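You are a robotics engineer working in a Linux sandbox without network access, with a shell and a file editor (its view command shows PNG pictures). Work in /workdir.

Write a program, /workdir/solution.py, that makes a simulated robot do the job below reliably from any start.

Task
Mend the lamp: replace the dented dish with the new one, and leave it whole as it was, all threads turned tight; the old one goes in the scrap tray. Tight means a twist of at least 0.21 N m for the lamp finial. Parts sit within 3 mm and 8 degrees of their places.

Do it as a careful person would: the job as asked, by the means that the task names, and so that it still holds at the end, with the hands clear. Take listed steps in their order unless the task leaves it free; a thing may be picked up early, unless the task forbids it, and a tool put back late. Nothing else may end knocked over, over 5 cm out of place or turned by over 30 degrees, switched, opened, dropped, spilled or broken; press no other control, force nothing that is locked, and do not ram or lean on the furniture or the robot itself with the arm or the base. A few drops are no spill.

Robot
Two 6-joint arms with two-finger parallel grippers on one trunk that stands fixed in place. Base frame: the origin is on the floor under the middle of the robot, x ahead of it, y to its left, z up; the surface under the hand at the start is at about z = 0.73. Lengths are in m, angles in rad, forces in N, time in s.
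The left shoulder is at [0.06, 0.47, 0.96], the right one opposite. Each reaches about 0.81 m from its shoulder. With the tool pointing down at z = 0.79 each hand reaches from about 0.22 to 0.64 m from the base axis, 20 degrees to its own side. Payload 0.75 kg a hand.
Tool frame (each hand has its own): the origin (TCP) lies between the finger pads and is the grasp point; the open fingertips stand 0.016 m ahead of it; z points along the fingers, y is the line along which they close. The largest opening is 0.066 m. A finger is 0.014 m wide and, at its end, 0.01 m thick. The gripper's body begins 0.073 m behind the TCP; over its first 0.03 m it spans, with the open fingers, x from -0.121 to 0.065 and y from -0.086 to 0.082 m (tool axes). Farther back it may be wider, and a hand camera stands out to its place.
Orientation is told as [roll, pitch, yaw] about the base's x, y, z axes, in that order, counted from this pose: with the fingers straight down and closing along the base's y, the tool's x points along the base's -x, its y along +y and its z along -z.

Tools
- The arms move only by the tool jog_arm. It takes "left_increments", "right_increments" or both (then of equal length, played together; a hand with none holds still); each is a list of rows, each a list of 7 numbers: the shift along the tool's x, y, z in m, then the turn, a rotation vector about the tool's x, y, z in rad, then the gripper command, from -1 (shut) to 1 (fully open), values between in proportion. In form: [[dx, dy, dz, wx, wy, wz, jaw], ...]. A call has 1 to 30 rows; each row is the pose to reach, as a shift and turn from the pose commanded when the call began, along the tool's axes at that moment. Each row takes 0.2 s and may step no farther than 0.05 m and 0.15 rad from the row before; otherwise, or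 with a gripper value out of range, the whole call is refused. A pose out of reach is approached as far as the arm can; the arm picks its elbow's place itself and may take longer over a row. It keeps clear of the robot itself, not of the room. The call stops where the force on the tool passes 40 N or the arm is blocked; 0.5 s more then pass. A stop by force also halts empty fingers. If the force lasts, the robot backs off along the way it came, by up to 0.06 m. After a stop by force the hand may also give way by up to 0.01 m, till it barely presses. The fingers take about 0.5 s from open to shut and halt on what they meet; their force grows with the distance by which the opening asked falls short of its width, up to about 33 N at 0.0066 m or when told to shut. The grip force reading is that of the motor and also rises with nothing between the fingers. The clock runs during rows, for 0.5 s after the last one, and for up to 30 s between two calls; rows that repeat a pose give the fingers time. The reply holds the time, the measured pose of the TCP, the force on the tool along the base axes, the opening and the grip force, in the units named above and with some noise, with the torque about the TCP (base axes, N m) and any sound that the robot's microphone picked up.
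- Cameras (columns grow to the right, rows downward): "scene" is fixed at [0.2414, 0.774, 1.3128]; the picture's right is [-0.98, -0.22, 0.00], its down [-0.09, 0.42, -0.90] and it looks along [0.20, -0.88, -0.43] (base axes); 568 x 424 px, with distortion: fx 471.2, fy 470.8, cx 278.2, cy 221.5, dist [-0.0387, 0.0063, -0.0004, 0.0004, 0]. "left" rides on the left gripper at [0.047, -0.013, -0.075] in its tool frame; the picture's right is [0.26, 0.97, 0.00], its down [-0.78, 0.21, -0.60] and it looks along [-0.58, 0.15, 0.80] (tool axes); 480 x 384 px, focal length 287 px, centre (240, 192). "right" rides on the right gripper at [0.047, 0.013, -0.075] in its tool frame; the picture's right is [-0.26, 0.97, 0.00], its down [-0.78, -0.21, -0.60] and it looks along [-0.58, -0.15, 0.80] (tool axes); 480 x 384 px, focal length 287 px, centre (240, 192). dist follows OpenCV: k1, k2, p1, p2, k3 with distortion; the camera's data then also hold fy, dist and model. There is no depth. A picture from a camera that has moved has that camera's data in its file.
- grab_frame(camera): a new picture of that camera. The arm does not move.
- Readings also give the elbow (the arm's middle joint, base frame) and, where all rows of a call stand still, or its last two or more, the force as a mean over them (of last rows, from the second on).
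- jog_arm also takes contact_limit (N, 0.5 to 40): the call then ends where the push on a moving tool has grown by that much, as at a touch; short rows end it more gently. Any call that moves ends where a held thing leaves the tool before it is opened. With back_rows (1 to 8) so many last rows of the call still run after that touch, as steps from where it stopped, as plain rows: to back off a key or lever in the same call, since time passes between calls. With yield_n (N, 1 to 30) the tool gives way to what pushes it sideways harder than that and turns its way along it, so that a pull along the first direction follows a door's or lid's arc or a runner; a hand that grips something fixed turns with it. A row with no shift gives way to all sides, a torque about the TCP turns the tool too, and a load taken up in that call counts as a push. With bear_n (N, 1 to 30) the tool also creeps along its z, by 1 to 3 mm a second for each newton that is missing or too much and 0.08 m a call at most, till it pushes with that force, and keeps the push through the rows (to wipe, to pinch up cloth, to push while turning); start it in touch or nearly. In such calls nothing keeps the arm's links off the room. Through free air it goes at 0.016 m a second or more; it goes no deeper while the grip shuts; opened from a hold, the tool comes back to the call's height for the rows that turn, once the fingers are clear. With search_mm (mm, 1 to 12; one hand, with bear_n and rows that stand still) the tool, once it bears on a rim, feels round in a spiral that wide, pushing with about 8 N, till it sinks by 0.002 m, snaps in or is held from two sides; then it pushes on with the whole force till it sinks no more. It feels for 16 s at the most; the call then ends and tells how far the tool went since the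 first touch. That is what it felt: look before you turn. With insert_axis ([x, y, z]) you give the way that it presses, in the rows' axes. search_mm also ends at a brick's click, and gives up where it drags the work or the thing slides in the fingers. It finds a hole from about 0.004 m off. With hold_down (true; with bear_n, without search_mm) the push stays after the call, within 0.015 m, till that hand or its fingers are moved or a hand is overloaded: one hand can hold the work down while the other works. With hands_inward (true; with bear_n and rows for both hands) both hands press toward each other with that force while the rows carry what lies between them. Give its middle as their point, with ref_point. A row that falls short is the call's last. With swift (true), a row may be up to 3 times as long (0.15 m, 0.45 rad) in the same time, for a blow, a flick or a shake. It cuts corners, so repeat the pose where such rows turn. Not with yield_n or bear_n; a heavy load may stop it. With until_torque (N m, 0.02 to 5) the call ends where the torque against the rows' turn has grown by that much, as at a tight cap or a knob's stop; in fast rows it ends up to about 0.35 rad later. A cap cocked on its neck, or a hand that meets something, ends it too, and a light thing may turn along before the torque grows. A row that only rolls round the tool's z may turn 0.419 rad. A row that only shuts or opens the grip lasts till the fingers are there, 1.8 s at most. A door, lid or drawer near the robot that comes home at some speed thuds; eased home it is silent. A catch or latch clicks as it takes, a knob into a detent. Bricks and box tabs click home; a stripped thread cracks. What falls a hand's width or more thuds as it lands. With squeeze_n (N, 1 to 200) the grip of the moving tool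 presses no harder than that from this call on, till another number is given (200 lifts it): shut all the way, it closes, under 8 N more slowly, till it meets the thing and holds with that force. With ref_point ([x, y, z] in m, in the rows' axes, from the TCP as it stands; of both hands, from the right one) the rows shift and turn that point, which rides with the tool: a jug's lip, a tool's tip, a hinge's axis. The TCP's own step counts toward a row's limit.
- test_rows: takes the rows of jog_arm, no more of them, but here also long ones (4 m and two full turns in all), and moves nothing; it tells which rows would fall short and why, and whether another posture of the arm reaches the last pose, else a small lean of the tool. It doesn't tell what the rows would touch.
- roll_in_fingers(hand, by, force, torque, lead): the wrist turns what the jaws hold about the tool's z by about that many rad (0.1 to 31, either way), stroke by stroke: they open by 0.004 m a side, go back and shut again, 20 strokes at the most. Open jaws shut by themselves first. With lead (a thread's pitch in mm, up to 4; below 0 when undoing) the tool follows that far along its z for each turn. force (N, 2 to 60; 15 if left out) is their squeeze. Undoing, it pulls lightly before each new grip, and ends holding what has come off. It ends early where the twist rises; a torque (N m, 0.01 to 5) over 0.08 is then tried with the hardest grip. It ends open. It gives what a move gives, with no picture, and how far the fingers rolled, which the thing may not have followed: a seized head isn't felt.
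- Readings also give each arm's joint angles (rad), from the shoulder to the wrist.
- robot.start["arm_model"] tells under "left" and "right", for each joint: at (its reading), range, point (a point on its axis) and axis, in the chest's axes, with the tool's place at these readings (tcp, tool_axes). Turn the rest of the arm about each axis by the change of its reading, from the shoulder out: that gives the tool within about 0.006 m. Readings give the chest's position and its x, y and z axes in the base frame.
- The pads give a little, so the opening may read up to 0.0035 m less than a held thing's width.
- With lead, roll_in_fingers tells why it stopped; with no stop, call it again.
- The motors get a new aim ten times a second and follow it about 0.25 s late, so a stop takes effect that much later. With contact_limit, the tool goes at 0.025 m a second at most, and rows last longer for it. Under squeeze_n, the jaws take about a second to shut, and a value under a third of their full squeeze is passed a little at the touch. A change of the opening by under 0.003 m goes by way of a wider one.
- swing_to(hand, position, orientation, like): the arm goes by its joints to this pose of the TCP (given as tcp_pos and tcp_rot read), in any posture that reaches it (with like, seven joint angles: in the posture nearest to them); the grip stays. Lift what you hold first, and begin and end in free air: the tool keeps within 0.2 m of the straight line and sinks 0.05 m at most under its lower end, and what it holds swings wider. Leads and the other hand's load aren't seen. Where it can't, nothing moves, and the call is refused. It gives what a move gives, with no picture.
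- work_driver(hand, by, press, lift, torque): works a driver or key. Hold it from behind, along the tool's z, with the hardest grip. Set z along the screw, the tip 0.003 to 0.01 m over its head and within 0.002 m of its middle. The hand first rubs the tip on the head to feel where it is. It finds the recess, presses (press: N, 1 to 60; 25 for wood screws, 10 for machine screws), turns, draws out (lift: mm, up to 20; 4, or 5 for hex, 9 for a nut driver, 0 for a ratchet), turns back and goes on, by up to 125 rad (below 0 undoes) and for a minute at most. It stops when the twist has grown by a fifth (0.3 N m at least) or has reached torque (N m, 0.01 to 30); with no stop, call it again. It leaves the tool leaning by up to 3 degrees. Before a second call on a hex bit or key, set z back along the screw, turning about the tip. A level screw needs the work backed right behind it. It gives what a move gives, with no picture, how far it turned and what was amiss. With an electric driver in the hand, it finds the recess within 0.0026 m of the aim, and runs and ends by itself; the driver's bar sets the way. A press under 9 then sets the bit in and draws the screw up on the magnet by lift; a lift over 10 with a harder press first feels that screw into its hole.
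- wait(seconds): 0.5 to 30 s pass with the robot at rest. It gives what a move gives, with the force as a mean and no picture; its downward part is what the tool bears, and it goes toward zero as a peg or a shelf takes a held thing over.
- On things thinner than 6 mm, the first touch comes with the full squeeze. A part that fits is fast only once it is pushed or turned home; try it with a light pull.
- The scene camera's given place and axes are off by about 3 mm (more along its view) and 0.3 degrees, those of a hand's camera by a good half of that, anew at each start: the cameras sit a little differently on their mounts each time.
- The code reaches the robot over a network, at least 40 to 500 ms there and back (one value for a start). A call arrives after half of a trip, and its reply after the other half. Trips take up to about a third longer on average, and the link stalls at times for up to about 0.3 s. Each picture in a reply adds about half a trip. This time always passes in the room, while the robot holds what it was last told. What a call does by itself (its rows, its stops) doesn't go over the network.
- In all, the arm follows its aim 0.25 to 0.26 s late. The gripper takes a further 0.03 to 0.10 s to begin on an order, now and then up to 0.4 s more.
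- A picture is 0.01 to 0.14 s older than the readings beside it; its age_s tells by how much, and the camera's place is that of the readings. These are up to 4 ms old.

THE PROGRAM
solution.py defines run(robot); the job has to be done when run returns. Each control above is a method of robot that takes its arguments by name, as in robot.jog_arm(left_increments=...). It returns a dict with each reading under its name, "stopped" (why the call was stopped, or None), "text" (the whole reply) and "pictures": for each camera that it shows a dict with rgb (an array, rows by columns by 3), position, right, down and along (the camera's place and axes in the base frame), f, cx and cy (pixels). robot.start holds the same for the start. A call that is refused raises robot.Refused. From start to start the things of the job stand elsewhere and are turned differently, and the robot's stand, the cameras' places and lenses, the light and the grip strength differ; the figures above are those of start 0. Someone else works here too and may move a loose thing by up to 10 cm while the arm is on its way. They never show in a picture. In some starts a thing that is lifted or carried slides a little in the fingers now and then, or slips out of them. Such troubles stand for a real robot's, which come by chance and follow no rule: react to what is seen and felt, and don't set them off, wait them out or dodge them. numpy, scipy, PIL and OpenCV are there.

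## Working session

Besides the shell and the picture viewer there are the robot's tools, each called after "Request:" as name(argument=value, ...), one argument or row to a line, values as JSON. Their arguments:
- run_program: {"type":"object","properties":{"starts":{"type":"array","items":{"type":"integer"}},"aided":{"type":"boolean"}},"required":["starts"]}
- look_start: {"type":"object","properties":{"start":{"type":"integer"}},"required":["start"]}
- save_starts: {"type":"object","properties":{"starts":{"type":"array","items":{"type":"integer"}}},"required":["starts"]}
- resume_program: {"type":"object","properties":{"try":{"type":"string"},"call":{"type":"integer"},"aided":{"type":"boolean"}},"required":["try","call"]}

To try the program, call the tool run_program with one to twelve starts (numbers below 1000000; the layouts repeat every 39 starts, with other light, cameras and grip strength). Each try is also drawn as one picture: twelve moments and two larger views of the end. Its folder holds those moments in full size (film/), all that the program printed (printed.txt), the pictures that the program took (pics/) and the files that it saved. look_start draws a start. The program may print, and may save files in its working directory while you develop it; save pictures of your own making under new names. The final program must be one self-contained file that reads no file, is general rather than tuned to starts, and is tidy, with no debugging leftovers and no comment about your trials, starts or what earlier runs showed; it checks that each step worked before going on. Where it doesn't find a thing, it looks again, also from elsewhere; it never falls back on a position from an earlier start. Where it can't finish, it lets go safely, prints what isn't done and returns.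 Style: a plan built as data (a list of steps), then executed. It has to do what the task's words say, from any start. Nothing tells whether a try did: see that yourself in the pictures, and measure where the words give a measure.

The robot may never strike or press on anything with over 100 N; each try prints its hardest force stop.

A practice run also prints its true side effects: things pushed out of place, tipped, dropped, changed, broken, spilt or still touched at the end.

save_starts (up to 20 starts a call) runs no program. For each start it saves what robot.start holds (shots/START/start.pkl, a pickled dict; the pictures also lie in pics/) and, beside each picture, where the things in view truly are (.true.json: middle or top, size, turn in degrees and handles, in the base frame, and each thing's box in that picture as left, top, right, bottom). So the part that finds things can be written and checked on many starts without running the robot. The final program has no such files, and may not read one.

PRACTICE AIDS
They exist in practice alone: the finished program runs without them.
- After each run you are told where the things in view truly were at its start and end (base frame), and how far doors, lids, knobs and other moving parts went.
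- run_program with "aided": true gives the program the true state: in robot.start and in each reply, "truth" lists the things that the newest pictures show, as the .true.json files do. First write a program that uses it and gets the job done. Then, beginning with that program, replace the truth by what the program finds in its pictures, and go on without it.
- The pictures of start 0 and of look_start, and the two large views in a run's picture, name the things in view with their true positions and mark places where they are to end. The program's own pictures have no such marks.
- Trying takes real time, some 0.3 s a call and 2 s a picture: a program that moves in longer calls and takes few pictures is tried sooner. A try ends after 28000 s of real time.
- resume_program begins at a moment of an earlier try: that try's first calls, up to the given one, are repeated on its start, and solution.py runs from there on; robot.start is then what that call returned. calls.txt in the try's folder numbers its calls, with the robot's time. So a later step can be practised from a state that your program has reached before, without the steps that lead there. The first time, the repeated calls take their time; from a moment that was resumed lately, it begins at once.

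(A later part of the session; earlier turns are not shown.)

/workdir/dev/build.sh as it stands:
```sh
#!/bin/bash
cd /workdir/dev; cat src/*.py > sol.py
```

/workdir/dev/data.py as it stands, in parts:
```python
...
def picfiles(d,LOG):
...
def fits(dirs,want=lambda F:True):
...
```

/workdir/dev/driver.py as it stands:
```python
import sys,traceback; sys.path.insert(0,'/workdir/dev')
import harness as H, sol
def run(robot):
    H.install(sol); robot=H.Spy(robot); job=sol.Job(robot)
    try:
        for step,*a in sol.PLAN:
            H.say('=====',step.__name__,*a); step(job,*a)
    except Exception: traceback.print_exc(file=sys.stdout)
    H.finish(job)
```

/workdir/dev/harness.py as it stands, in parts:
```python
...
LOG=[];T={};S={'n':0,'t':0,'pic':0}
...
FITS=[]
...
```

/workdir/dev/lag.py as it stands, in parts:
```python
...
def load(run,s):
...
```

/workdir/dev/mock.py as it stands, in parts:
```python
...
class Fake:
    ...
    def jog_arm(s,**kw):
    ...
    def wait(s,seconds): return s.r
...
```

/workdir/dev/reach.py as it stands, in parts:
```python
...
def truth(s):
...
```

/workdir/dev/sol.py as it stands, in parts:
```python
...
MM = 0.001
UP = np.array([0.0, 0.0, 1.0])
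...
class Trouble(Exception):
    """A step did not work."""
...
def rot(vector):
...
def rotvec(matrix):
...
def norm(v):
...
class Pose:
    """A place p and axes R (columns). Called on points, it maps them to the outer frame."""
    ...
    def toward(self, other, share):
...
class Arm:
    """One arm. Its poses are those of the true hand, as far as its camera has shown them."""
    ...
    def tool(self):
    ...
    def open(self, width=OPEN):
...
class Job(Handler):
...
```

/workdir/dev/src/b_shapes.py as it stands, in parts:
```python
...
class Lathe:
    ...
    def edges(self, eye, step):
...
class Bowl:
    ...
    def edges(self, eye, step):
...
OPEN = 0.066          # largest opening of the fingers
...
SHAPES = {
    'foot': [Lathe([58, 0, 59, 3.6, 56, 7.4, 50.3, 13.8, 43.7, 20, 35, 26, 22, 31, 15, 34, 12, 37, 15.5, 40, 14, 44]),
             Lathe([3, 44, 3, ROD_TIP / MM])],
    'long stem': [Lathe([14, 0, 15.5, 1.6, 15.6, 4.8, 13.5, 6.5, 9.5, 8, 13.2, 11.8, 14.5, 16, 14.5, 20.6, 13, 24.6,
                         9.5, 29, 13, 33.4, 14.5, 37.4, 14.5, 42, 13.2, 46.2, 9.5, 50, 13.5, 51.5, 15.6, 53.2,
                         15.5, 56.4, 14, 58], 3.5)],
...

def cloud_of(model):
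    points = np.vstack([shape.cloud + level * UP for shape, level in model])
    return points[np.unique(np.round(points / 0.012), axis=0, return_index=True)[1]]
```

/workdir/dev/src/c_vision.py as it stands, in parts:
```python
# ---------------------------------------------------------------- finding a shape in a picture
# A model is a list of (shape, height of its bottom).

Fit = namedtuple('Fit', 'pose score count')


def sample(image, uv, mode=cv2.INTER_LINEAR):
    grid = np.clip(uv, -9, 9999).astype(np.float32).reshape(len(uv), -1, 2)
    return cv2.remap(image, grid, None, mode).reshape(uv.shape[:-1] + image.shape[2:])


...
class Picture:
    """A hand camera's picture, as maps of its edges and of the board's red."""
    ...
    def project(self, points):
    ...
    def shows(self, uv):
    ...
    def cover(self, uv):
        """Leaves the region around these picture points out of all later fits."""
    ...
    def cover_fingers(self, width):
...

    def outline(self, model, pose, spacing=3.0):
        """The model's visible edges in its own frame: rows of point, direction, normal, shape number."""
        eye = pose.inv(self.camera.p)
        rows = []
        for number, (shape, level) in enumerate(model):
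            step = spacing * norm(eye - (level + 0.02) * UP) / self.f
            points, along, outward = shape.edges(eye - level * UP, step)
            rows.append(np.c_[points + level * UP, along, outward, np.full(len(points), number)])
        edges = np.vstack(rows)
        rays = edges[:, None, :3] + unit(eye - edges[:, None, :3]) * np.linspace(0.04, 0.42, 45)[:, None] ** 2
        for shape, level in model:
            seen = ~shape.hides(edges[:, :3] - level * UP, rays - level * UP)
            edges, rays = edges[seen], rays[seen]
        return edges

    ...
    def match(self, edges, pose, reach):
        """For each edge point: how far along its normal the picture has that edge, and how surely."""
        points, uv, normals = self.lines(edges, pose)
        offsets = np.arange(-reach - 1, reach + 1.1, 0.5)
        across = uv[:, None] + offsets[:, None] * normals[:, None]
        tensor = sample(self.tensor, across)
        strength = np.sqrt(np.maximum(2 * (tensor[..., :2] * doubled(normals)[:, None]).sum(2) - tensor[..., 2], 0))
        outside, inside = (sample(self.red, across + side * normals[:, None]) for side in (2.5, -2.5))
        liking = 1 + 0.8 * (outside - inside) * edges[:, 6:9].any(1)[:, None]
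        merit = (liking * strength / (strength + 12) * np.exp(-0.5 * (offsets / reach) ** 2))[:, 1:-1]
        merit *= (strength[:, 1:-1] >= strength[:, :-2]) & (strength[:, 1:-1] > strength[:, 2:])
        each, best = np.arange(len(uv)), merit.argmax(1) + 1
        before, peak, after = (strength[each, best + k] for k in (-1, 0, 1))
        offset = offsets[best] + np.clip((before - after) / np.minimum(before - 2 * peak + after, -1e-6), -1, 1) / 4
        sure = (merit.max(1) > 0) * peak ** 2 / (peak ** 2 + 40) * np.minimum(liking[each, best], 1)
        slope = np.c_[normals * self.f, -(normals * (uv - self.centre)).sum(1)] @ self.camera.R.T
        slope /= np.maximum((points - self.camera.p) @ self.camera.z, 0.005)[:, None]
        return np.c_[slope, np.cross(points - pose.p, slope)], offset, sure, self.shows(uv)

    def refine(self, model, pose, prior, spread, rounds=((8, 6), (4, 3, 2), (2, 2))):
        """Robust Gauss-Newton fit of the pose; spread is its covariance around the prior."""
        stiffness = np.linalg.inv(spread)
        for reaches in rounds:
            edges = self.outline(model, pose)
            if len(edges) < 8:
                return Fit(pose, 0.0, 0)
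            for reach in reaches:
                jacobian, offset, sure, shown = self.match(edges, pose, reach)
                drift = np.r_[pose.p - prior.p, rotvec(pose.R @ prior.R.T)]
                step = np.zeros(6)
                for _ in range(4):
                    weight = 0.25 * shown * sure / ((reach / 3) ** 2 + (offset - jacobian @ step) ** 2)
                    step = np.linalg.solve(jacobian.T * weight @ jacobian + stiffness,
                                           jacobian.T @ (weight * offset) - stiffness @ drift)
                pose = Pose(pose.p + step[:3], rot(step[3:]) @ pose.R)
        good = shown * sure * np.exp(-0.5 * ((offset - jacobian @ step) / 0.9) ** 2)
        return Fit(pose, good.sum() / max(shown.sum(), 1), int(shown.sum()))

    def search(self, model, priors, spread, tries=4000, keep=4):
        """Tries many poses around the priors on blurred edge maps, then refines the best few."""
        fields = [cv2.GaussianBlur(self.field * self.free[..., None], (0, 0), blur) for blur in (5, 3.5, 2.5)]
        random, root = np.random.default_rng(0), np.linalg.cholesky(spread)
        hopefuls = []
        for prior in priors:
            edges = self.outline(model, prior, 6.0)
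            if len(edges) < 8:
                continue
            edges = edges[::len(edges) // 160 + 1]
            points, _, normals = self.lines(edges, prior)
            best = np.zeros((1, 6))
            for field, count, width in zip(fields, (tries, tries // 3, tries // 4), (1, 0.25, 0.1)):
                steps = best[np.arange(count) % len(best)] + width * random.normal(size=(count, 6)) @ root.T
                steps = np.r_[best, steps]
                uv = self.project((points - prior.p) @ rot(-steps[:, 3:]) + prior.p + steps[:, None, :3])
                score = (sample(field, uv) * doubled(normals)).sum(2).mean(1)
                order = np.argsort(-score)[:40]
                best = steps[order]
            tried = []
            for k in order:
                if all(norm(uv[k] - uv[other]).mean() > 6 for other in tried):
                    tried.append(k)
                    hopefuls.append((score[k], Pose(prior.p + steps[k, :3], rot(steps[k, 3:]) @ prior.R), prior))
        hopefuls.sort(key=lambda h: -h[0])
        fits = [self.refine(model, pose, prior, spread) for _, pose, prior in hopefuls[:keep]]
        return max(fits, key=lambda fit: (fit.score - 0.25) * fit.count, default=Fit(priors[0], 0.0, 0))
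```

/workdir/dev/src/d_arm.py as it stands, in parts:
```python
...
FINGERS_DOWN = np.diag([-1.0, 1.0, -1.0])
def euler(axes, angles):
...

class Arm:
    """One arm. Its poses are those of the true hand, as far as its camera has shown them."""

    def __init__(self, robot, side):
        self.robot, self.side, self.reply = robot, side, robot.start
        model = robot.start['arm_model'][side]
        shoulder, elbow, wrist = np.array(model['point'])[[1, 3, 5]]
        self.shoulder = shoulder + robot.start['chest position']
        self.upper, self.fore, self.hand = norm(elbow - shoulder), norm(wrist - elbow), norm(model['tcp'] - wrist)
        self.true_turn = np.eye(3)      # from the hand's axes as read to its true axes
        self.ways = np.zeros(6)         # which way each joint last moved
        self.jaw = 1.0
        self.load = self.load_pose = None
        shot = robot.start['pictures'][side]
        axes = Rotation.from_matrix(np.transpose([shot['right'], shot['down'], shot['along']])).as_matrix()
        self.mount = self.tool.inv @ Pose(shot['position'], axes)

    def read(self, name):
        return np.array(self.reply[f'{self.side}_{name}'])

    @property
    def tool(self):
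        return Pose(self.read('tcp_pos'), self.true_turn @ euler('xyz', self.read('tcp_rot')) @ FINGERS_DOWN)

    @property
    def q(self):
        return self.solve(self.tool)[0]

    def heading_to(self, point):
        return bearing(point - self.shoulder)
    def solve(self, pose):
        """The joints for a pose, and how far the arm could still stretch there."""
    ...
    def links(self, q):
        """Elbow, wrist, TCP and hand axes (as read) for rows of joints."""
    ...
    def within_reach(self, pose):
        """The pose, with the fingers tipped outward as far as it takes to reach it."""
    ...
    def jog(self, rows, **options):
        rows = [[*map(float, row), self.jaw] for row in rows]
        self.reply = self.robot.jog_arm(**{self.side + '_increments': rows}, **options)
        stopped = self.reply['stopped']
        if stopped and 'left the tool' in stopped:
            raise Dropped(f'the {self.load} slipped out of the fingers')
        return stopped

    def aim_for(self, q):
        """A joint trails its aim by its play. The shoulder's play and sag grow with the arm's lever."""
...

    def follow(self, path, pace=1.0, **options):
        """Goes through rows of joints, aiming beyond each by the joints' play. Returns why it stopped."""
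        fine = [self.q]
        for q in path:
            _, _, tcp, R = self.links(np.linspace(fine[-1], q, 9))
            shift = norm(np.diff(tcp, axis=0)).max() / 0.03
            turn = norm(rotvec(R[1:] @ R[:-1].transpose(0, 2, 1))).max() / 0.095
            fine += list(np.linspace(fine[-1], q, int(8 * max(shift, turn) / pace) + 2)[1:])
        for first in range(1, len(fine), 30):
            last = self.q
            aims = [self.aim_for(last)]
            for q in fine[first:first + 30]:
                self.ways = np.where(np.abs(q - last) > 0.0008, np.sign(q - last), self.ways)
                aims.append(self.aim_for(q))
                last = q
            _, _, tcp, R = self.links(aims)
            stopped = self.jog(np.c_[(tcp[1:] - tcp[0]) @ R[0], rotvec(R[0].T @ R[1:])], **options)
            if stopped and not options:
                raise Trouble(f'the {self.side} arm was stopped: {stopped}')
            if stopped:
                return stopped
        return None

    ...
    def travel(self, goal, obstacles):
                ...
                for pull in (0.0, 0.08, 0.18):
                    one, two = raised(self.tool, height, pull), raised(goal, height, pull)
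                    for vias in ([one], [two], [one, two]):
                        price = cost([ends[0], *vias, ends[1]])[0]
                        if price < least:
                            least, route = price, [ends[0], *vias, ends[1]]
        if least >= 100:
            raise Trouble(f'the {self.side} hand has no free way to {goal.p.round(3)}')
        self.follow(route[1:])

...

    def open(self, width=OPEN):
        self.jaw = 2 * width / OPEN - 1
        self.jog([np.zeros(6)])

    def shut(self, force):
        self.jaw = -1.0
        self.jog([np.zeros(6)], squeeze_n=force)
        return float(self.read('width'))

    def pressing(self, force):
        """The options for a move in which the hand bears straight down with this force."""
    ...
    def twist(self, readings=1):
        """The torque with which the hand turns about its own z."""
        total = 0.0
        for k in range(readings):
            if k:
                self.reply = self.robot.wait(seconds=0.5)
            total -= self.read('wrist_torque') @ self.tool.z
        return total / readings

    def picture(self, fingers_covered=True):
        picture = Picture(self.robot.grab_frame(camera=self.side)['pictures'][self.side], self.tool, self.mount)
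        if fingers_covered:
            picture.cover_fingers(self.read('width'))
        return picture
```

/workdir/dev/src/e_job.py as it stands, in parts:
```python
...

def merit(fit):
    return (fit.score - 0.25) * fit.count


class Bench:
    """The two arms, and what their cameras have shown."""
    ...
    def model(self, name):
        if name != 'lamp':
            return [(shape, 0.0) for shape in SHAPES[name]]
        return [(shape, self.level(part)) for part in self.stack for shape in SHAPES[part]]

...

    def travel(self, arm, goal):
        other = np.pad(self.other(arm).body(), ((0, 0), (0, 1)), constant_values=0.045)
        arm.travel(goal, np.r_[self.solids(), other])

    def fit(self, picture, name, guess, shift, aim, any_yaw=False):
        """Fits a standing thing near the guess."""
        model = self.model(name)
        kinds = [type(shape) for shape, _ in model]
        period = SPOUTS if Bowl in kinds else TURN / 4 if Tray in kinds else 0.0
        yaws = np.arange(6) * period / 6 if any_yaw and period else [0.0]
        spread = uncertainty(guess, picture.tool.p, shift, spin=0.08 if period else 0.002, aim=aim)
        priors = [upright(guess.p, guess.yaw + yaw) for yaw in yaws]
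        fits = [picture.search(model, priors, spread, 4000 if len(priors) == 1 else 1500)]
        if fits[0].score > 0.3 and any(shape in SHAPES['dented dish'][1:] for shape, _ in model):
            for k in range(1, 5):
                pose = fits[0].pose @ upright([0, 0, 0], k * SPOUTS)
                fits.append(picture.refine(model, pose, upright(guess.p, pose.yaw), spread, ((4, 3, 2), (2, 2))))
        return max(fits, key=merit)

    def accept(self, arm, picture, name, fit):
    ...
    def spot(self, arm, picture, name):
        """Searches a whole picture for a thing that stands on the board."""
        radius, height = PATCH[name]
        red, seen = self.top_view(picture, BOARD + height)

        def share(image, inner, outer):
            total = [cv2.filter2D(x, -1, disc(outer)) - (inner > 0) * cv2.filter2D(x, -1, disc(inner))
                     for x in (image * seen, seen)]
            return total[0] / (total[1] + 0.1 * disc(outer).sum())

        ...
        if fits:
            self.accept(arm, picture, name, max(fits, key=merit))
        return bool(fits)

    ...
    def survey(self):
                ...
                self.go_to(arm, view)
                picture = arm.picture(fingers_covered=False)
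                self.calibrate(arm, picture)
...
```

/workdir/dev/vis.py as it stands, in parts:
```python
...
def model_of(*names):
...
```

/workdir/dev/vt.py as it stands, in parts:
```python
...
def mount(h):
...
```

Request:
run_program(
  starts=[0,4],
  aided=true,
)

```text
start 0: the program ran to its end; ended at 398 s after 150 calls; force stops 0; side effects: none; picture: runs/020_start0/film.png
truly, at the start (base frame, m): lamp foot middle [0.403, -0.126, 0.847], turned -45.0 degrees; long stem middle [0.403, -0.126, 0.818], turned -45.0 degrees; dish middle [0.57, -0.162, 0.765], turned -94.0 degrees; short stem middle [0.403, -0.126, 0.905], turned -45.0 degrees; lotus collar middle [0.403, -0.126, 0.932], turned -45.0 degrees; lamp finial middle [0.403, -0.126, 0.967], turned -45.0 degrees; dented dish middle [0.403, -0.126, 0.867], turned -45.0 degrees; scrap tray top [0.512, 0.16, 0.749], turned -90.0 degrees; red work board middle [0.499, -0.115, 0.737], turned -90.0 degrees; scrap tray middle [0.512, 0.16, 0.757], turned -90.0 degrees
truly, at the end (base frame, m): lamp foot middle [0.403, -0.126, 0.847], turned -45.0 degrees; long stem middle [0.403, -0.126, 0.818], turned -45.0 degrees; dish middle [0.57, -0.162, 0.765], turned -94.0 degrees; short stem middle [0.403, -0.126, 0.905], turned -45.0 degrees; lotus collar middle [0.403, -0.126, 0.932], turned -45.0 degrees; lamp finial middle [0.403, -0.126, 0.967], turned -45.0 degrees; dented dish middle [0.403, -0.126, 0.867], turned -45.0 degrees; scrap tray top [0.512, 0.16, 0.749], turned -90.0 degrees; red work board middle [0.499, -0.115, 0.737], turned -90.0 degrees
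  9    21 0.55 A [-0.2  1.2  0.1] [ 0.4  0.2 -0.9] [ 0.6 -1.  -1.5] [ 0.5 -1.  -1.7]
 14    32 0.55 A [0.5 0.8 0.4] [-0.5  0.4 -2. ] [0.1 0.5 1.4] [0.8 0.5 2. ]
 19    42 0.55 A [ 0.6 -0.6 -0.2] [-0.3  0.4 -0.8] [ 0.1 -0.8 -0.4] [-0.8 -0.6  0.1]
 24    52 0.55 A [-0.9  1.1 -0.5] [-0.3 -0.8  1.4] [-0.5  0.2 -0.8] [ 0.4 -0.1 -0.1]
 29    68 0.55 B [ 1.5  0.6 -1.5] [-0.3  0.2 -0.7] [0.2 1.2 0.6] [0.3 1.1 1. ]
 34    83 0.55 B [ 1.  -0.6  3. ] [-1.3 -1.1  1.8] [ 0.3 -0.4  0. ] [ 0.4 -0.3  0.8]
 39    99 0.55 B [-0.1  0.1 -1.5] [-0.7  0.5 -0.5] [-0.1 -0.4 -0.8] [ 0.1 -0.3 -0.4]
 44   115 0.55 B [ 1.  -0.   1.6] [ 0.1  0.8 -0.7] [-0.2  0.4 -1.4] [-0.5  0.3 -1.8]
 49   132 0.55 C [ 0.  -0.7  0.7] [ 0.1  0.8 -0.2] [-1.4 -0.7 -3. ] [-1.  -0.5 -2.7]
 54   149 0.55 C [-0.4 -0.   0.8] [0.7 0.2 0.4] [-0.9 -0.6 -2.2] [-1.1 -0.7 -1.7]
 59   166 0.55 C [0.2 1.1 0.1] [ 0.3 -0.7  0.1] [-0.1  0.8  0.6] [0.2 0.7 2.9]
 64   183 0.55 C [ 0.1  0.2 -1.1] [-0.7 -0.4 -1.3] [ 0.1 -0.1  0.8] [ 0.  -0.3  1.2]
 73   200 0.42 A [-1.   0.2 -0.8] [ 0.9  1.  -0.6] [-0.3 -0.7 -0.5] [-0.5 -0.8 -0.4] [-0.9 -0.2  0.3]
 80   214 0.42 A [-0.1 -0.2 -0.5] [ 0.  -0.2 -0.3] [ 0.  -0.2 -0.2] [ 0.1 -0.1  0.2] [0.2 0.3 0.5]
 87   227 0.42 A [ 1.1 -0.8  0.4] [-0.7  0.7 -0.4] [ 0.4 -0.1 -0. ] [-0.1  0.2  0.1] [ 0.1 -0.3 -0. ]
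 94   241 0.42 A [-0.1  0.1 -0.8] [ 0.4  0.6 -0.4] [ 0.1 -0.4 -0.4] [-0.  -0.4 -0.3] [-0.1 -0.5 -0.1]
101   260 0.42 B [-0.5  0.2  3.1] [-0.6  0.3  0.5] [ 0.7 -0.3  0.2] [ 0.8 -0.1 -0. ] [ 0.6 -0.3 -0. ]
108   279 0.42 B [-0.1  0.3 -3.9] [-0.3 -0.   0.7] [ 0.4 -0.3  1.2] [-0.  -0.7  1.4] [ 0.1 -0.3  1.6]
115   298 0.42 B [0.2 0.3 1.8] [-0.3 -0.4  0. ] [-0.5 -0.6 -0.4] [-0.2 -0.4 -0.1] [ 0.6 -0.1 -0.2]
122   317 0.42 B [-1.8  0.7  0.2] [ 0.9 -0.7 -1.4] [ 1.   0.5 -0.1] [ 1.2 -0.2 -0.3] [ 1.2  0.3 -0.1]
129   338 0.42 C [-0.6  0.3 -1.2] [-0.   0.3  0.6] [ 0.1 -1.2 -0.6] [-0.3 -0.8 -0.5] [ 0.  -0.5 -0.6]
136   358 0.42 C [-0.   0.4  0.2] [ 0.6 -0.3  0.4] [-0.6  0.2  0.3] [ 0.4 -0.   0.2] [0.1 0.  0.2]
143   378 0.42 C [-0.8  0.4 -0.5] [ 1.  -0.5 -0.3] [-1.2 -0.1 -0.6] [-1.  -0.3 -0.3] [-0.2 -0.2 -0.5]
150   398 0.42 C [-0.2  0.2  0.4] [-0.3 -0.1  0.1] [-0.6  0.8 -0.5] [-0.3  0.7 -0.4] [-1.   0.  -0.4]

start 4: the program ran to its end; ended at 367 s after 150 calls; force stops 0; side effects: none; picture: runs/020_start4/film.png
truly, at the start (base frame, m): lamp foot middle [0.334, -0.052, 0.847], turned -77.0 degrees; long stem middle [0.334, -0.052, 0.818], turned -77.0 degrees; dish middle [0.329, -0.289, 0.765], turned -11.0 degrees; short stem middle [0.334, -0.052, 0.905], turned -77.0 degrees; lotus collar middle [0.334, -0.052, 0.932], turned -77.0 degrees; lamp finial middle [0.334, -0.052, 0.967], turned -77.0 degrees; dented dish middle [0.334, -0.052, 0.867], turned -77.0 degrees; scrap tray top [0.462, 0.273, 0.749], turned -90.0 degrees; red work board middle [0.444, -0.002, 0.737], turned -90.0 degrees; scrap tray middle [0.462, 0.273, 0.757], turned -90.0 degrees
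truly, at the end (base frame, m): lamp foot middle [0.334, -0.052, 0.847], turned -77.0 degrees; long stem middle [0.334, -0.052, 0.818], turned -77.0 degrees; dish middle [0.329, -0.289, 0.765], turned -11.0 degrees; short stem middle [0.334, -0.052, 0.905], turned -77.0 degrees; lotus collar middle [0.334, -0.052, 0.932], turned -77.0 degrees; lamp finial middle [0.334, -0.052, 0.967], turned -77.0 degrees; dented dish middle [0.334, -0.052, 0.867], turned -77.0 degrees; scrap tray top [0.462, 0.273, 0.749], turned -90.0 degrees; scrap tray middle [0.462, 0.273, 0.757], turned -90.0 degrees
  9    21 0.55 A [-0.8  0.2 -0.8] [-0.7 -0.4  0.3] [1.8 0.7 2.8] [ 0.2 -0.1  0.2]
 14    30 0.55 A [ 0.8 -0.4  0.9] [-0.2 -0.7  0.5] [1.3 0.3 0.1] [1.1 0.3 0.1]
 19    39 0.55 A [-0.1 -1.7  2.2] [ 0.7 -0.5 -3.1] [-0.3  0.3 -2.8] [-2.   1.1 -1.3]
 24    48 0.55 A [-1.   1.8 -0.1] [ 0.9 -0.4  4.9] [ 0.  -0.4 -2.1] [ 0.  -0.4 -2. ]
 29    63 0.55 B [-0.2  0.5 -5.9] [-0.8  0.6  5.3] [ 0.3 -0.1  0.6] [ 0.5 -0.   1. ]
 34    78 0.55 B [-0.1 -1.6  2.3] [ 1.4 -0.3  1. ] [-0.7  1.1 -3.7] [-0.7  1.2 -3.4]
 39    93 0.55 B [-1.9  0.1 -3.4] [ 2.5 -0.7  4. ] [ 0.1 -0.1  1.6] [-0.9 -0.   1.7]
 44   108 0.55 B [-0.1  1.1  1. ] [ 1.   0.3 -1.8] [-1.   0.4 -6. ] [-1.9  0.3 -6.1]
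 49   124 0.55 C [ 0.4 -1.4  3.8] [ 0.1 -0.2 -1.5] [0.8 0.2 0.1] [-0.5 -0.   0.2]
 54   140 0.55 C [-1.1  1.5 -0.8] [ 1.5 -0.   2. ] [-0.5 -0.  -0.9] [-0.7 -0.1 -1.5]
 59   155 0.55 C [ 1.6 -0.5  4.9] [-1.5 -0.3 -3.2] [ 0.1  1.3 -0.3] [0.3 1.2 0.1]
 64   171 0.55 C [ 0.7 -0.5  2.2] [-0.3 -0.5 -1.6] [-0.6 -1.  -2.9] [-0.7 -1.  -2.2]
 73   187 0.42 A [-1.1  1.7 -2.1] [ 0.3 -0.9  0.6] [ 2.1 -0.6  0.9] [ 1.6 -0.5  0.8] [ 0.8 -0.7  1.2]
 80   199 0.42 A [ 0.6  0.5 -0. ] [-0.4 -0.  -0.1] [ 0.3 -1.4  1. ] [ 0.4 -1.4  1.1] [ 0.6 -0.7  0.6]
 87   210 0.42 A [-0.7 -0.1 -0.1] [ 0.7 -0.1 -0.8] [-1.2 -0.2 -0.4] [-1.  -0.4 -0.2] [-0.9  0.5  0.2]
 94   223 0.42 A [ 1.5 -1.1 -1.8] [-0.6  1.   0.4] [-0.9 -0.4  0.5] [-0.4 -0.3  0.6] [-1.   0.1  0.7]
101   241 0.42 B [0.2 0.1 3.7] [ 0.2  0.3 -0.7] [-0.2 -0.  -0.4] [ 0.2 -0.1 -0.2] [ 0.3 -0.3 -0.2]
108   258 0.42 B [ 0.2 -0.5 -4.6] [ 0.1  0.2 -0.7] [-0.3 -0.2  1.3] [-0.3 -0.1  1.6] [-0.7  0.6  1.7]
115   275 0.42 B [-1.  -0.3  2.3] [ 1.  -0.4  1.1] [-0.8  0.1 -1.4] [-0.8  0.3 -1.4] [-0.5  0.6 -1.2]
122   293 0.42 B [-0.8  0.1  1.3] [ 1.1  0.3 -0.4] [ 0.1  0.2 -0.1] [ 0.1 -0.3 -0.4] [-0.2 -0.2 -0.4]
129   312 0.42 C [-0.2  0.2 -3.3] [ 0.4 -0.   5.1] [ 1.5 -1.  -1.1] [ 1.  -0.9 -1.2] [ 0.7 -0.9 -1.3]
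136   330 0.42 C [-1.7  0.2 -1. ] [ 0.3  0.2 -0.4] [ 0.3 -0.1 -1.7] [ 0.8 -0.5 -1.5] [ 0.2 -0.4 -0.7]
143   349 0.42 C [0.5 1.3 0.4] [0.5 0.4 0.1] [ 0.5 -1.4  0.6] [ 0.4 -1.4  0.6] [ 0.4 -1.3  0.1]
150   367 0.42 C [-1.6  1.3 -1. ] [-0.8 -1.3 -0.8] [-0.3 -0.1  0.8] [ 0.9 -0.5  1.1] [0.7 0.1 1.5]
```

```bash
cd /workdir; cp dev/driver.py solution.py; cat > /tmp/c.py <<'EOF'
import sys,json; sys.path.insert(0,'/workdir/dev')
from data import *
for d in ('018_start0','018_start8'):
    D='/workdir/runs/'+d;LOG,FITS=pickle.load(open(D+'/log.pkl','rb'));pf=picfiles(D,LOG)
    class R: start=pickle.load(open('/workdir/shots/%s/start.pkl'%d[9:],'rb'))
    A={s:Arm(R,s) for s in('left','right')};out=[]
    for n,k,kw,r in LOG:
        if k=='grab_frame':
            j=json.load(open(pf[n][:-4]+'.json'));a=A[kw['camera']]
            if not out: print(j,r.keys())
            cam=Pose(j['position'],Rotation.from_matrix(np.transpose([j['right'],j['down'],j['along']])).as_matrix());t=cam@a.mount.inv
            out.append(np.r_[(t.p-a.tool.p)*1000,np.degrees(rotvec(t.R@a.tool.R.T))])
        else: A['left' if 'left_increments' in kw else 'right'].reply=r
    out=np.array(out);np.set_printoptions(precision=2);print(out.mean(0),out.std(0),np.abs(out).max(0))
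EOF
python /tmp/c.py
```

```text
{'position': [0.2112, 0.1567, 1.2505], 'right': [-0.2535, 0.9668, 0.0312], 'down': [0.843, 0.205, 0.4974], 'along': [0.4745, 0.1524, -0.867], 'f': 287.0, 'cx': 240.0, 'cy': 192.0, 'age_s': 0.04} dict_keys(['stopped', 'text', 'taken', 'truth'])
[ 0.43 -0.1   0.24  0.02 -0.03 -0.02] [0.42 0.38 0.53 0.06 0.1  0.08] [1.66 0.96 2.1  0.17 0.31 0.23]
{'position': [0.2107, 0.157, 1.2511], 'right': [-0.2595, 0.9655, 0.0226], 'down': [0.8373, 0.2132, 0.5035], 'along': [0.4812, 0.1496, -0.8638], 'f': 287.0, 'cx': 240.0, 'cy': 192.0, 'age_s': 0.062} dict_keys(['stopped', 'text', 'taken', 'truth'])
[ 0.36 -0.48 -0.07 -0.02 -0.02 -0.04] [0.69 0.39 0.34 0.06 0.08 0.08] [1.74 1.54 1.2  0.18 0.27 0.27]
```

```bash
cd /workdir/dev; python - <<'EOF'
def sub(p,*pairs):
    s=open(p).read()
    for a,b in pairs:
        if isinstance(a,tuple):
            i=s.index(a[0]);j=s.index(a[1],i) if a[1] else len(s);s=s[:i]+b+s[j:]
        else:
            assert s.count(a)==1,(p,a,s.count(a));s=s.replace(a,b)
    open(p,'w').write(s)
import inspect
open('/workdir/dev/ed.py','w').write('''def sub(p,*pairs):
    p='/workdir/dev/src/'+p;s=open(p).read()
    for a,b in pairs:
        if isinstance(a,tuple):
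            i=s.index(a[0]);j=s.index(a[1],i) if a[1] else len(s);s=s[:i]+b+s[j:]
        else:
            assert s.count(a)==1,(p,a,s.count(a));s=s.replace(a,b)
    open(p,'w').write(s)
''')
sub('src/c_vision.py',
("Fit = namedtuple('Fit', 'pose score count')","""# score: the share of its visible edge points that a fit found; count: how many are visible;
# on_red: the share of its silhouette that stands out from the board; merit: for ranking fits.
Fit = namedtuple('Fit', 'pose score count on_red merit', defaults=(0.0, 0, 0.0, 0.0))"""),
('''        """For each edge point: how far along its normal the picture has that edge, and how surely."""''',
 '''        """For each edge point: how a step of the pose moves it, how far along its normal the picture has
        that edge, how surely, how much redder it is outside, and whether the point is in view."""'''),
("""        liking = 1 + 0.8 * (outside - inside) * edges[:, 6:9].any(1)[:, None]
        merit = (liking * strength""","""        redder = (outside - inside) * edges[:, 6:9].any(1)[:, None]
        merit = ((1 + 0.8 * redder) * strength"""),
("np.minimum(liking[each, best], 1)","np.minimum(1 + 0.8 * redder[each, best], 1)"),
("offset, sure, self.shows(uv)","offset, sure, redder[each, best], self.shows(uv)"),
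("return Fit(pose, 0.0, 0)","return Fit(pose)"),
("jacobian, offset, sure, shown = ","jacobian, offset, sure, redder, shown = "),
("        return Fit(pose, good.sum() / max(shown.sum(), 1), int(shown.sum()))",
"""        count, silhouette = int(shown.sum()), (shown & edges[:, 6:9].any(1)).sum()
        return Fit(pose, good.sum() / max(count, 1), count, good @ redder / max(silhouette, 1),
                   good @ (1 + 0.8 * redder) - 0.25 * count)"""),
(("        fits = [self.refine(model, pose, prior, spread) for",None),
"""        fits = [self.refine(model, pose, prior, spread) for _, pose, prior in hopefuls[:keep]]
        return best_of(fits + [self.refine(model, priors[0], priors[0], spread, ((4, 3), (2, 2)))])

"""),
("def sample(image","""def best_of(fits):
    return max(fits, key=lambda fit: fit.merit)


def sample(image"""))
sub('src/d_arm.py',
(("        self.true_turn = np.eye(3) ","    @property\n    def q(self)"),
'''        self.true_turn = np.eye(3)      # from the hand's axes as read to its true axes
        self.ways = np.zeros(6)         # at which end of its play each joint stands
        self.jaw = 1.0
        self.load = self.load_pose = None
        self.note(robot.start)
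        self.given_mount = self.mount = self.as_read.inv @ camera_pose(robot.start['pictures'][side])

    def note(self, reply):
        self.reply = reply
        self.as_read = Pose(self.read('tcp_pos'), euler('xyz', self.read('tcp_rot')) @ FINGERS_DOWN)

    def read(self, name):
        return np.array(self.reply[f'{self.side}_{name}'])

    @property
    def tool(self):
        return Pose(self.as_read.p, self.true_turn @ self.as_read.R)

'''),
("self.robot, self.side, self.reply = robot, side, robot.start","self.robot, self.side = robot, side"),
("class Arm:",'''def camera_pose(shot):
    return Pose(shot['position'], rot(rotvec(np.transpose([shot['right'], shot['down'], shot['along']]))))


class Arm:'''),
("self.reply = self.robot.jog_arm(**{self.side + '_increments': rows}, **options)","self.note(self.robot.jog_arm(**{self.side + '_increments': rows}, **options))"),
("self.reply = self.robot.wait(seconds=0.5)","self.note(self.robot.wait(seconds=0.5))"),
(("    def follow(self","    def travel(self"),
'''    def follow(self, path, pace=1.0, relax=False, **options):
        """Goes through rows of joints, aiming beyond each by the joints' play. Returns why it stopped.
        With relax, the aim comes back to the middle of the play at the end, so that nothing creeps on."""
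        fine = [self.q]
        for q in path:
            _, _, tcp, R = self.links(np.linspace(fine[-1], q, 9))
            shift = norm(np.diff(tcp, axis=0)).max() / 0.03
            turn = norm(rotvec(R[1:] @ R[:-1].transpose(0, 2, 1))).max() / 0.095
            fine += list(np.linspace(fine[-1], q, int(8 * max(shift, turn) / pace) + 2)[1:])
        for first in range(1, len(fine), 26):
            last = self.q
            aims = [self.aim_for(last)]
            for q in fine[first:first + 26]:
                self.ways = np.where(np.abs(q - last) > 0.0008, np.sign(q - last), self.ways)
                aims.append(self.aim_for(q))
                last = q
            if relax and last is fine[-1]:
                self.ways = np.zeros(6)
                aims += [aims[-1]] * 2 + [self.aim_for(last)] * 2
            _, _, tcp, R = self.links(aims)
            stopped = self.jog(np.c_[(tcp[1:] - tcp[0]) @ R[0], rotvec(R[0].T @ R[1:])], **options)
            if stopped and not options:
                raise Trouble(f'the {self.side} arm was stopped: {stopped}')
            if stopped:
                return stopped
        return None

    def move(self, goal, pace=0.6, relax=True):
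        """Moves the TCP on a straight line."""
        start = self.tool
        count = int(norm(goal.p - start.p) / (0.025 * pace)) + 1
        path = [self.solve(self.within_reach(start.toward(goal, (k + 1) / count)))[0] for k in range(count)]
        if np.abs(np.diff([self.q, *path], axis=0)).max() > 2:
            raise Trouble(f'the {self.side} wrist cannot turn that way')
        self.follow(path, pace, relax)

    def settle(self, goal, within=(0.001, 0.001, 0.0015)):
        """Moves there, and again until the hand has arrived within these limits along its axes."""
        for attempt in range(8):
            miss = goal.inv @ self.tool
            if norm(miss.p / within) < 1 + 0.1 * attempt and norm(rotvec(miss.R)) < 0.015:
                break
            self.move(goal)

'''),
("        self.follow(route[1:])","        self.follow(route[1:], relax=True)"),
(("    def open(self","    def shut("),
'''    def open(self, width=OPEN):
        """Opens the fingers, after taking off any downward push that would make the hand sink."""
        push = self.read('wrist_force')[2] - 4
        if push > 0 and self.jaw == -1:
            self.jog([np.r_[min(push, 15) * MM * self.tool.R[2], 0, 0, 0]])
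            self.ways = np.zeros(6)
        self.jaw = 2 * width / OPEN - 1
        self.jog([np.zeros(6)])

'''),
(("    def picture(self",None),
'''    def picture(self, covered=True):
        shot = self.robot.grab_frame(camera=self.side)['pictures'][self.side]
        self.as_read = camera_pose(shot) @ self.given_mount.inv
        picture = Picture(shot, self.tool, self.mount)
        if covered:
            self.cover_hand(picture)
        return picture

    def cover_hand(self, picture):
        picture.cover_fingers(self.read('width'))
        if self.load:
            picture.cover_thing(model_of(self.load), self.tool @ self.load_pose)

'''))
sub('src/c_vision.py',
("    def outline(self, model","""    def cover_thing(self, model, pose):
        points = pose(np.vstack([shape.cloud + level * UP for shape, level in model]))
        if ((points - self.camera.p) @ self.camera.z).min() > 0.01:
            self.cover(self.project(points))

    def outline(self, model"""),
("# A model is a list of (shape, height of its bottom).\n\n","\n"))
sub('src/b_shapes.py',
("def cloud_of(model):",'''def model_of(name):
    """A model is a list of (shape, height of its bottom)."""
    return [(shape, 0.0) for shape in SHAPES[name]]


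def cloud_of(model):'''))
sub('src/e_job.py',
("""def merit(fit):
    return (fit.score - 0.25) * fit.count


""",""),
("return [(shape, 0.0) for shape in SHAPES[name]]","return model_of(name)"),
("        return max(fits, key=merit)\n","        return best_of(fits)\n"),
("name, max(fits, key=merit))","name, best_of(fits))"),
("fingers_covered=False","covered=False"))
EOF
bash build.sh; cat > ev_spot.py <<'EOF'
from data import *
import json
# all survey pictures: every candidate of spot, with its error
N={'lamp':'lamp foot','tray':'scrap tray','new dish':'dish'}
class R: start=pickle.load(open('/workdir/shots/0/start.pkl','rb'))
job=Job(R);out=[]
orig=Bench.fit
for F in fits(sorted(glob.glob('/workdir/runs/01[5-8]*')),lambda F:F['names']==['fingers']):
    if F['dir'].endswith('018_start0'): continue
    P=picture(F['file'],F);P.free[3:-3,3:-3]=1;P.cover_fingers(OPEN)
    from reach import truth;os.chdir('/workdir');T=truth(int(F['dir'].split('start')[1])%39)
    for name in N:
        def fit(s,*a,**k):
            f=orig(s,*a,**k);e=norm(f.pose.p[:2]-T[N[name]]['centre'][:2]);out.append((name,e,f.score,f.count,f.on_red,f.merit));return f
        Bench.fit=fit;Bench.accept=lambda *a:None;job.spot(job.left,P,name)
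pickle.dump(out,open('/tmp/spot.pkl','wb'))
for name in N:
    for true in(1,0):
        L=sorted([o for o in out if o[0]==name and (o[1]<.045)==true and o[3]>=30],key=lambda o:-o[5])
        print(name,'TRUE' if true else 'false',len(L),' '.join('%.2f/%d/%.2f/m%d%s'%(*o[2:],'(%d)'%(o[1]*1000)*true) for o in L[:30 if true else 7]))
EOF
time python ev_spot.py
```

```text
lamp TRUE 28 0.68/332/0.37/m211(13) 0.60/355/0.31/m189(24) 0.59/355/0.31/m186(24) 0.62/369/0.21/m181(5) 0.60/366/0.19/m170(38) 0.67/287/0.30/m166(4) 0.60/327/0.28/m165(21) 0.65/294/0.27/m164(7) 0.64/290/0.29/m160(3) 0.73/181/0.45/m133(11) 0.72/169/0.50/m128(11) 0.63/199/0.32/m115(31) 0.65/183/0.31/m107(31) 0.59/169/0.38/m93(11) 0.73/117/0.45/m84(7) 0.51/174/0.33/m78(11) 0.35/349/0.19/m75(13) 0.83/65/0.76/m69(33) 0.33/378/0.17/m69(28) 0.53/162/0.24/m68(8) 0.69/93/0.47/m67(7) 0.57/138/0.23/m63(41) 0.57/135/0.23/m61(40) 0.32/376/0.14/m57(29) 0.32/338/0.16/m55(21) 0.64/71/0.64/m50(12) 0.51/96/0.42/m46(27) 0.14/140/0.07/m-8(18)
lamp false 77 0.58/36/0.46/m19 0.60/34/0.47/m18 0.28/208/0.10/m18 0.27/334/0.02/m13 0.27/334/0.02/m12 0.39/36/0.22/m9 0.34/52/0.16/m9
tray TRUE 22 0.79/114/0.67/m110(30) 0.72/119/0.62/m103(9) 0.78/115/0.56/m102(35) 0.75/114/0.63/m102(22) 0.77/119/0.53/m101(35) 0.70/119/0.61/m99(8) 0.73/124/0.56/m94(22) 0.68/119/0.52/m90(32) 0.86/79/0.72/m90(9) 0.76/110/0.49/m90(34) 0.74/110/0.50/m89(34) 0.92/68/0.80/m88(9) 0.73/94/0.65/m81(9) 0.65/105/0.53/m78(21) 0.63/105/0.53/m76(26) 0.85/54/0.85/m69(3) 0.88/65/0.51/m67(28) 0.89/55/0.61/m57(22) 0.92/36/0.92/m45(11) 0.72/56/0.60/m43(13) 0.69/55/0.54/m39(11) 0.68/57/0.18/m29(15)
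tray false 86 0.72/90/0.22/m54 0.60/93/0.29/m49 0.47/100/0.27/m38 0.57/68/0.43/m37 0.55/71/0.41/m35 0.60/61/0.50/m35 0.57/72/0.35/m34
new dish TRUE 20 0.71/139/0.58/m100(5) 0.74/135/0.56/m99(6) 0.70/135/0.56/m94(6) 0.71/130/0.57/m92(3) 0.68/135/0.48/m87(18) 0.65/130/0.58/m85(7) 0.68/127/0.53/m84(2) 0.68/131/0.49/m84(18) 0.67/127/0.54/m84(2) 0.66/120/0.48/m74(13) 0.60/130/0.51/m74(27) 0.67/104/0.43/m64(6) 0.66/103/0.41/m61(15) 0.69/96/0.40/m60(13) 0.51/117/0.37/m49(26) 0.50/117/0.34/m47(28) 0.72/56/0.64/m42(4) 0.75/45/0.74/m37(3) 0.58/66/0.33/m31(10) 0.54/65/0.29/m27(9)
new dish false 87 0.39/118/0.00/m15 0.54/30/0.45/m14 0.32/125/0.10/m13 0.35/52/0.31/m12 0.36/58/0.25/m12 0.40/53/0.15/m11 0.35/63/0.16/m11
real	4m3.959s
user	3m23.523s
sys	0m4.127s
```

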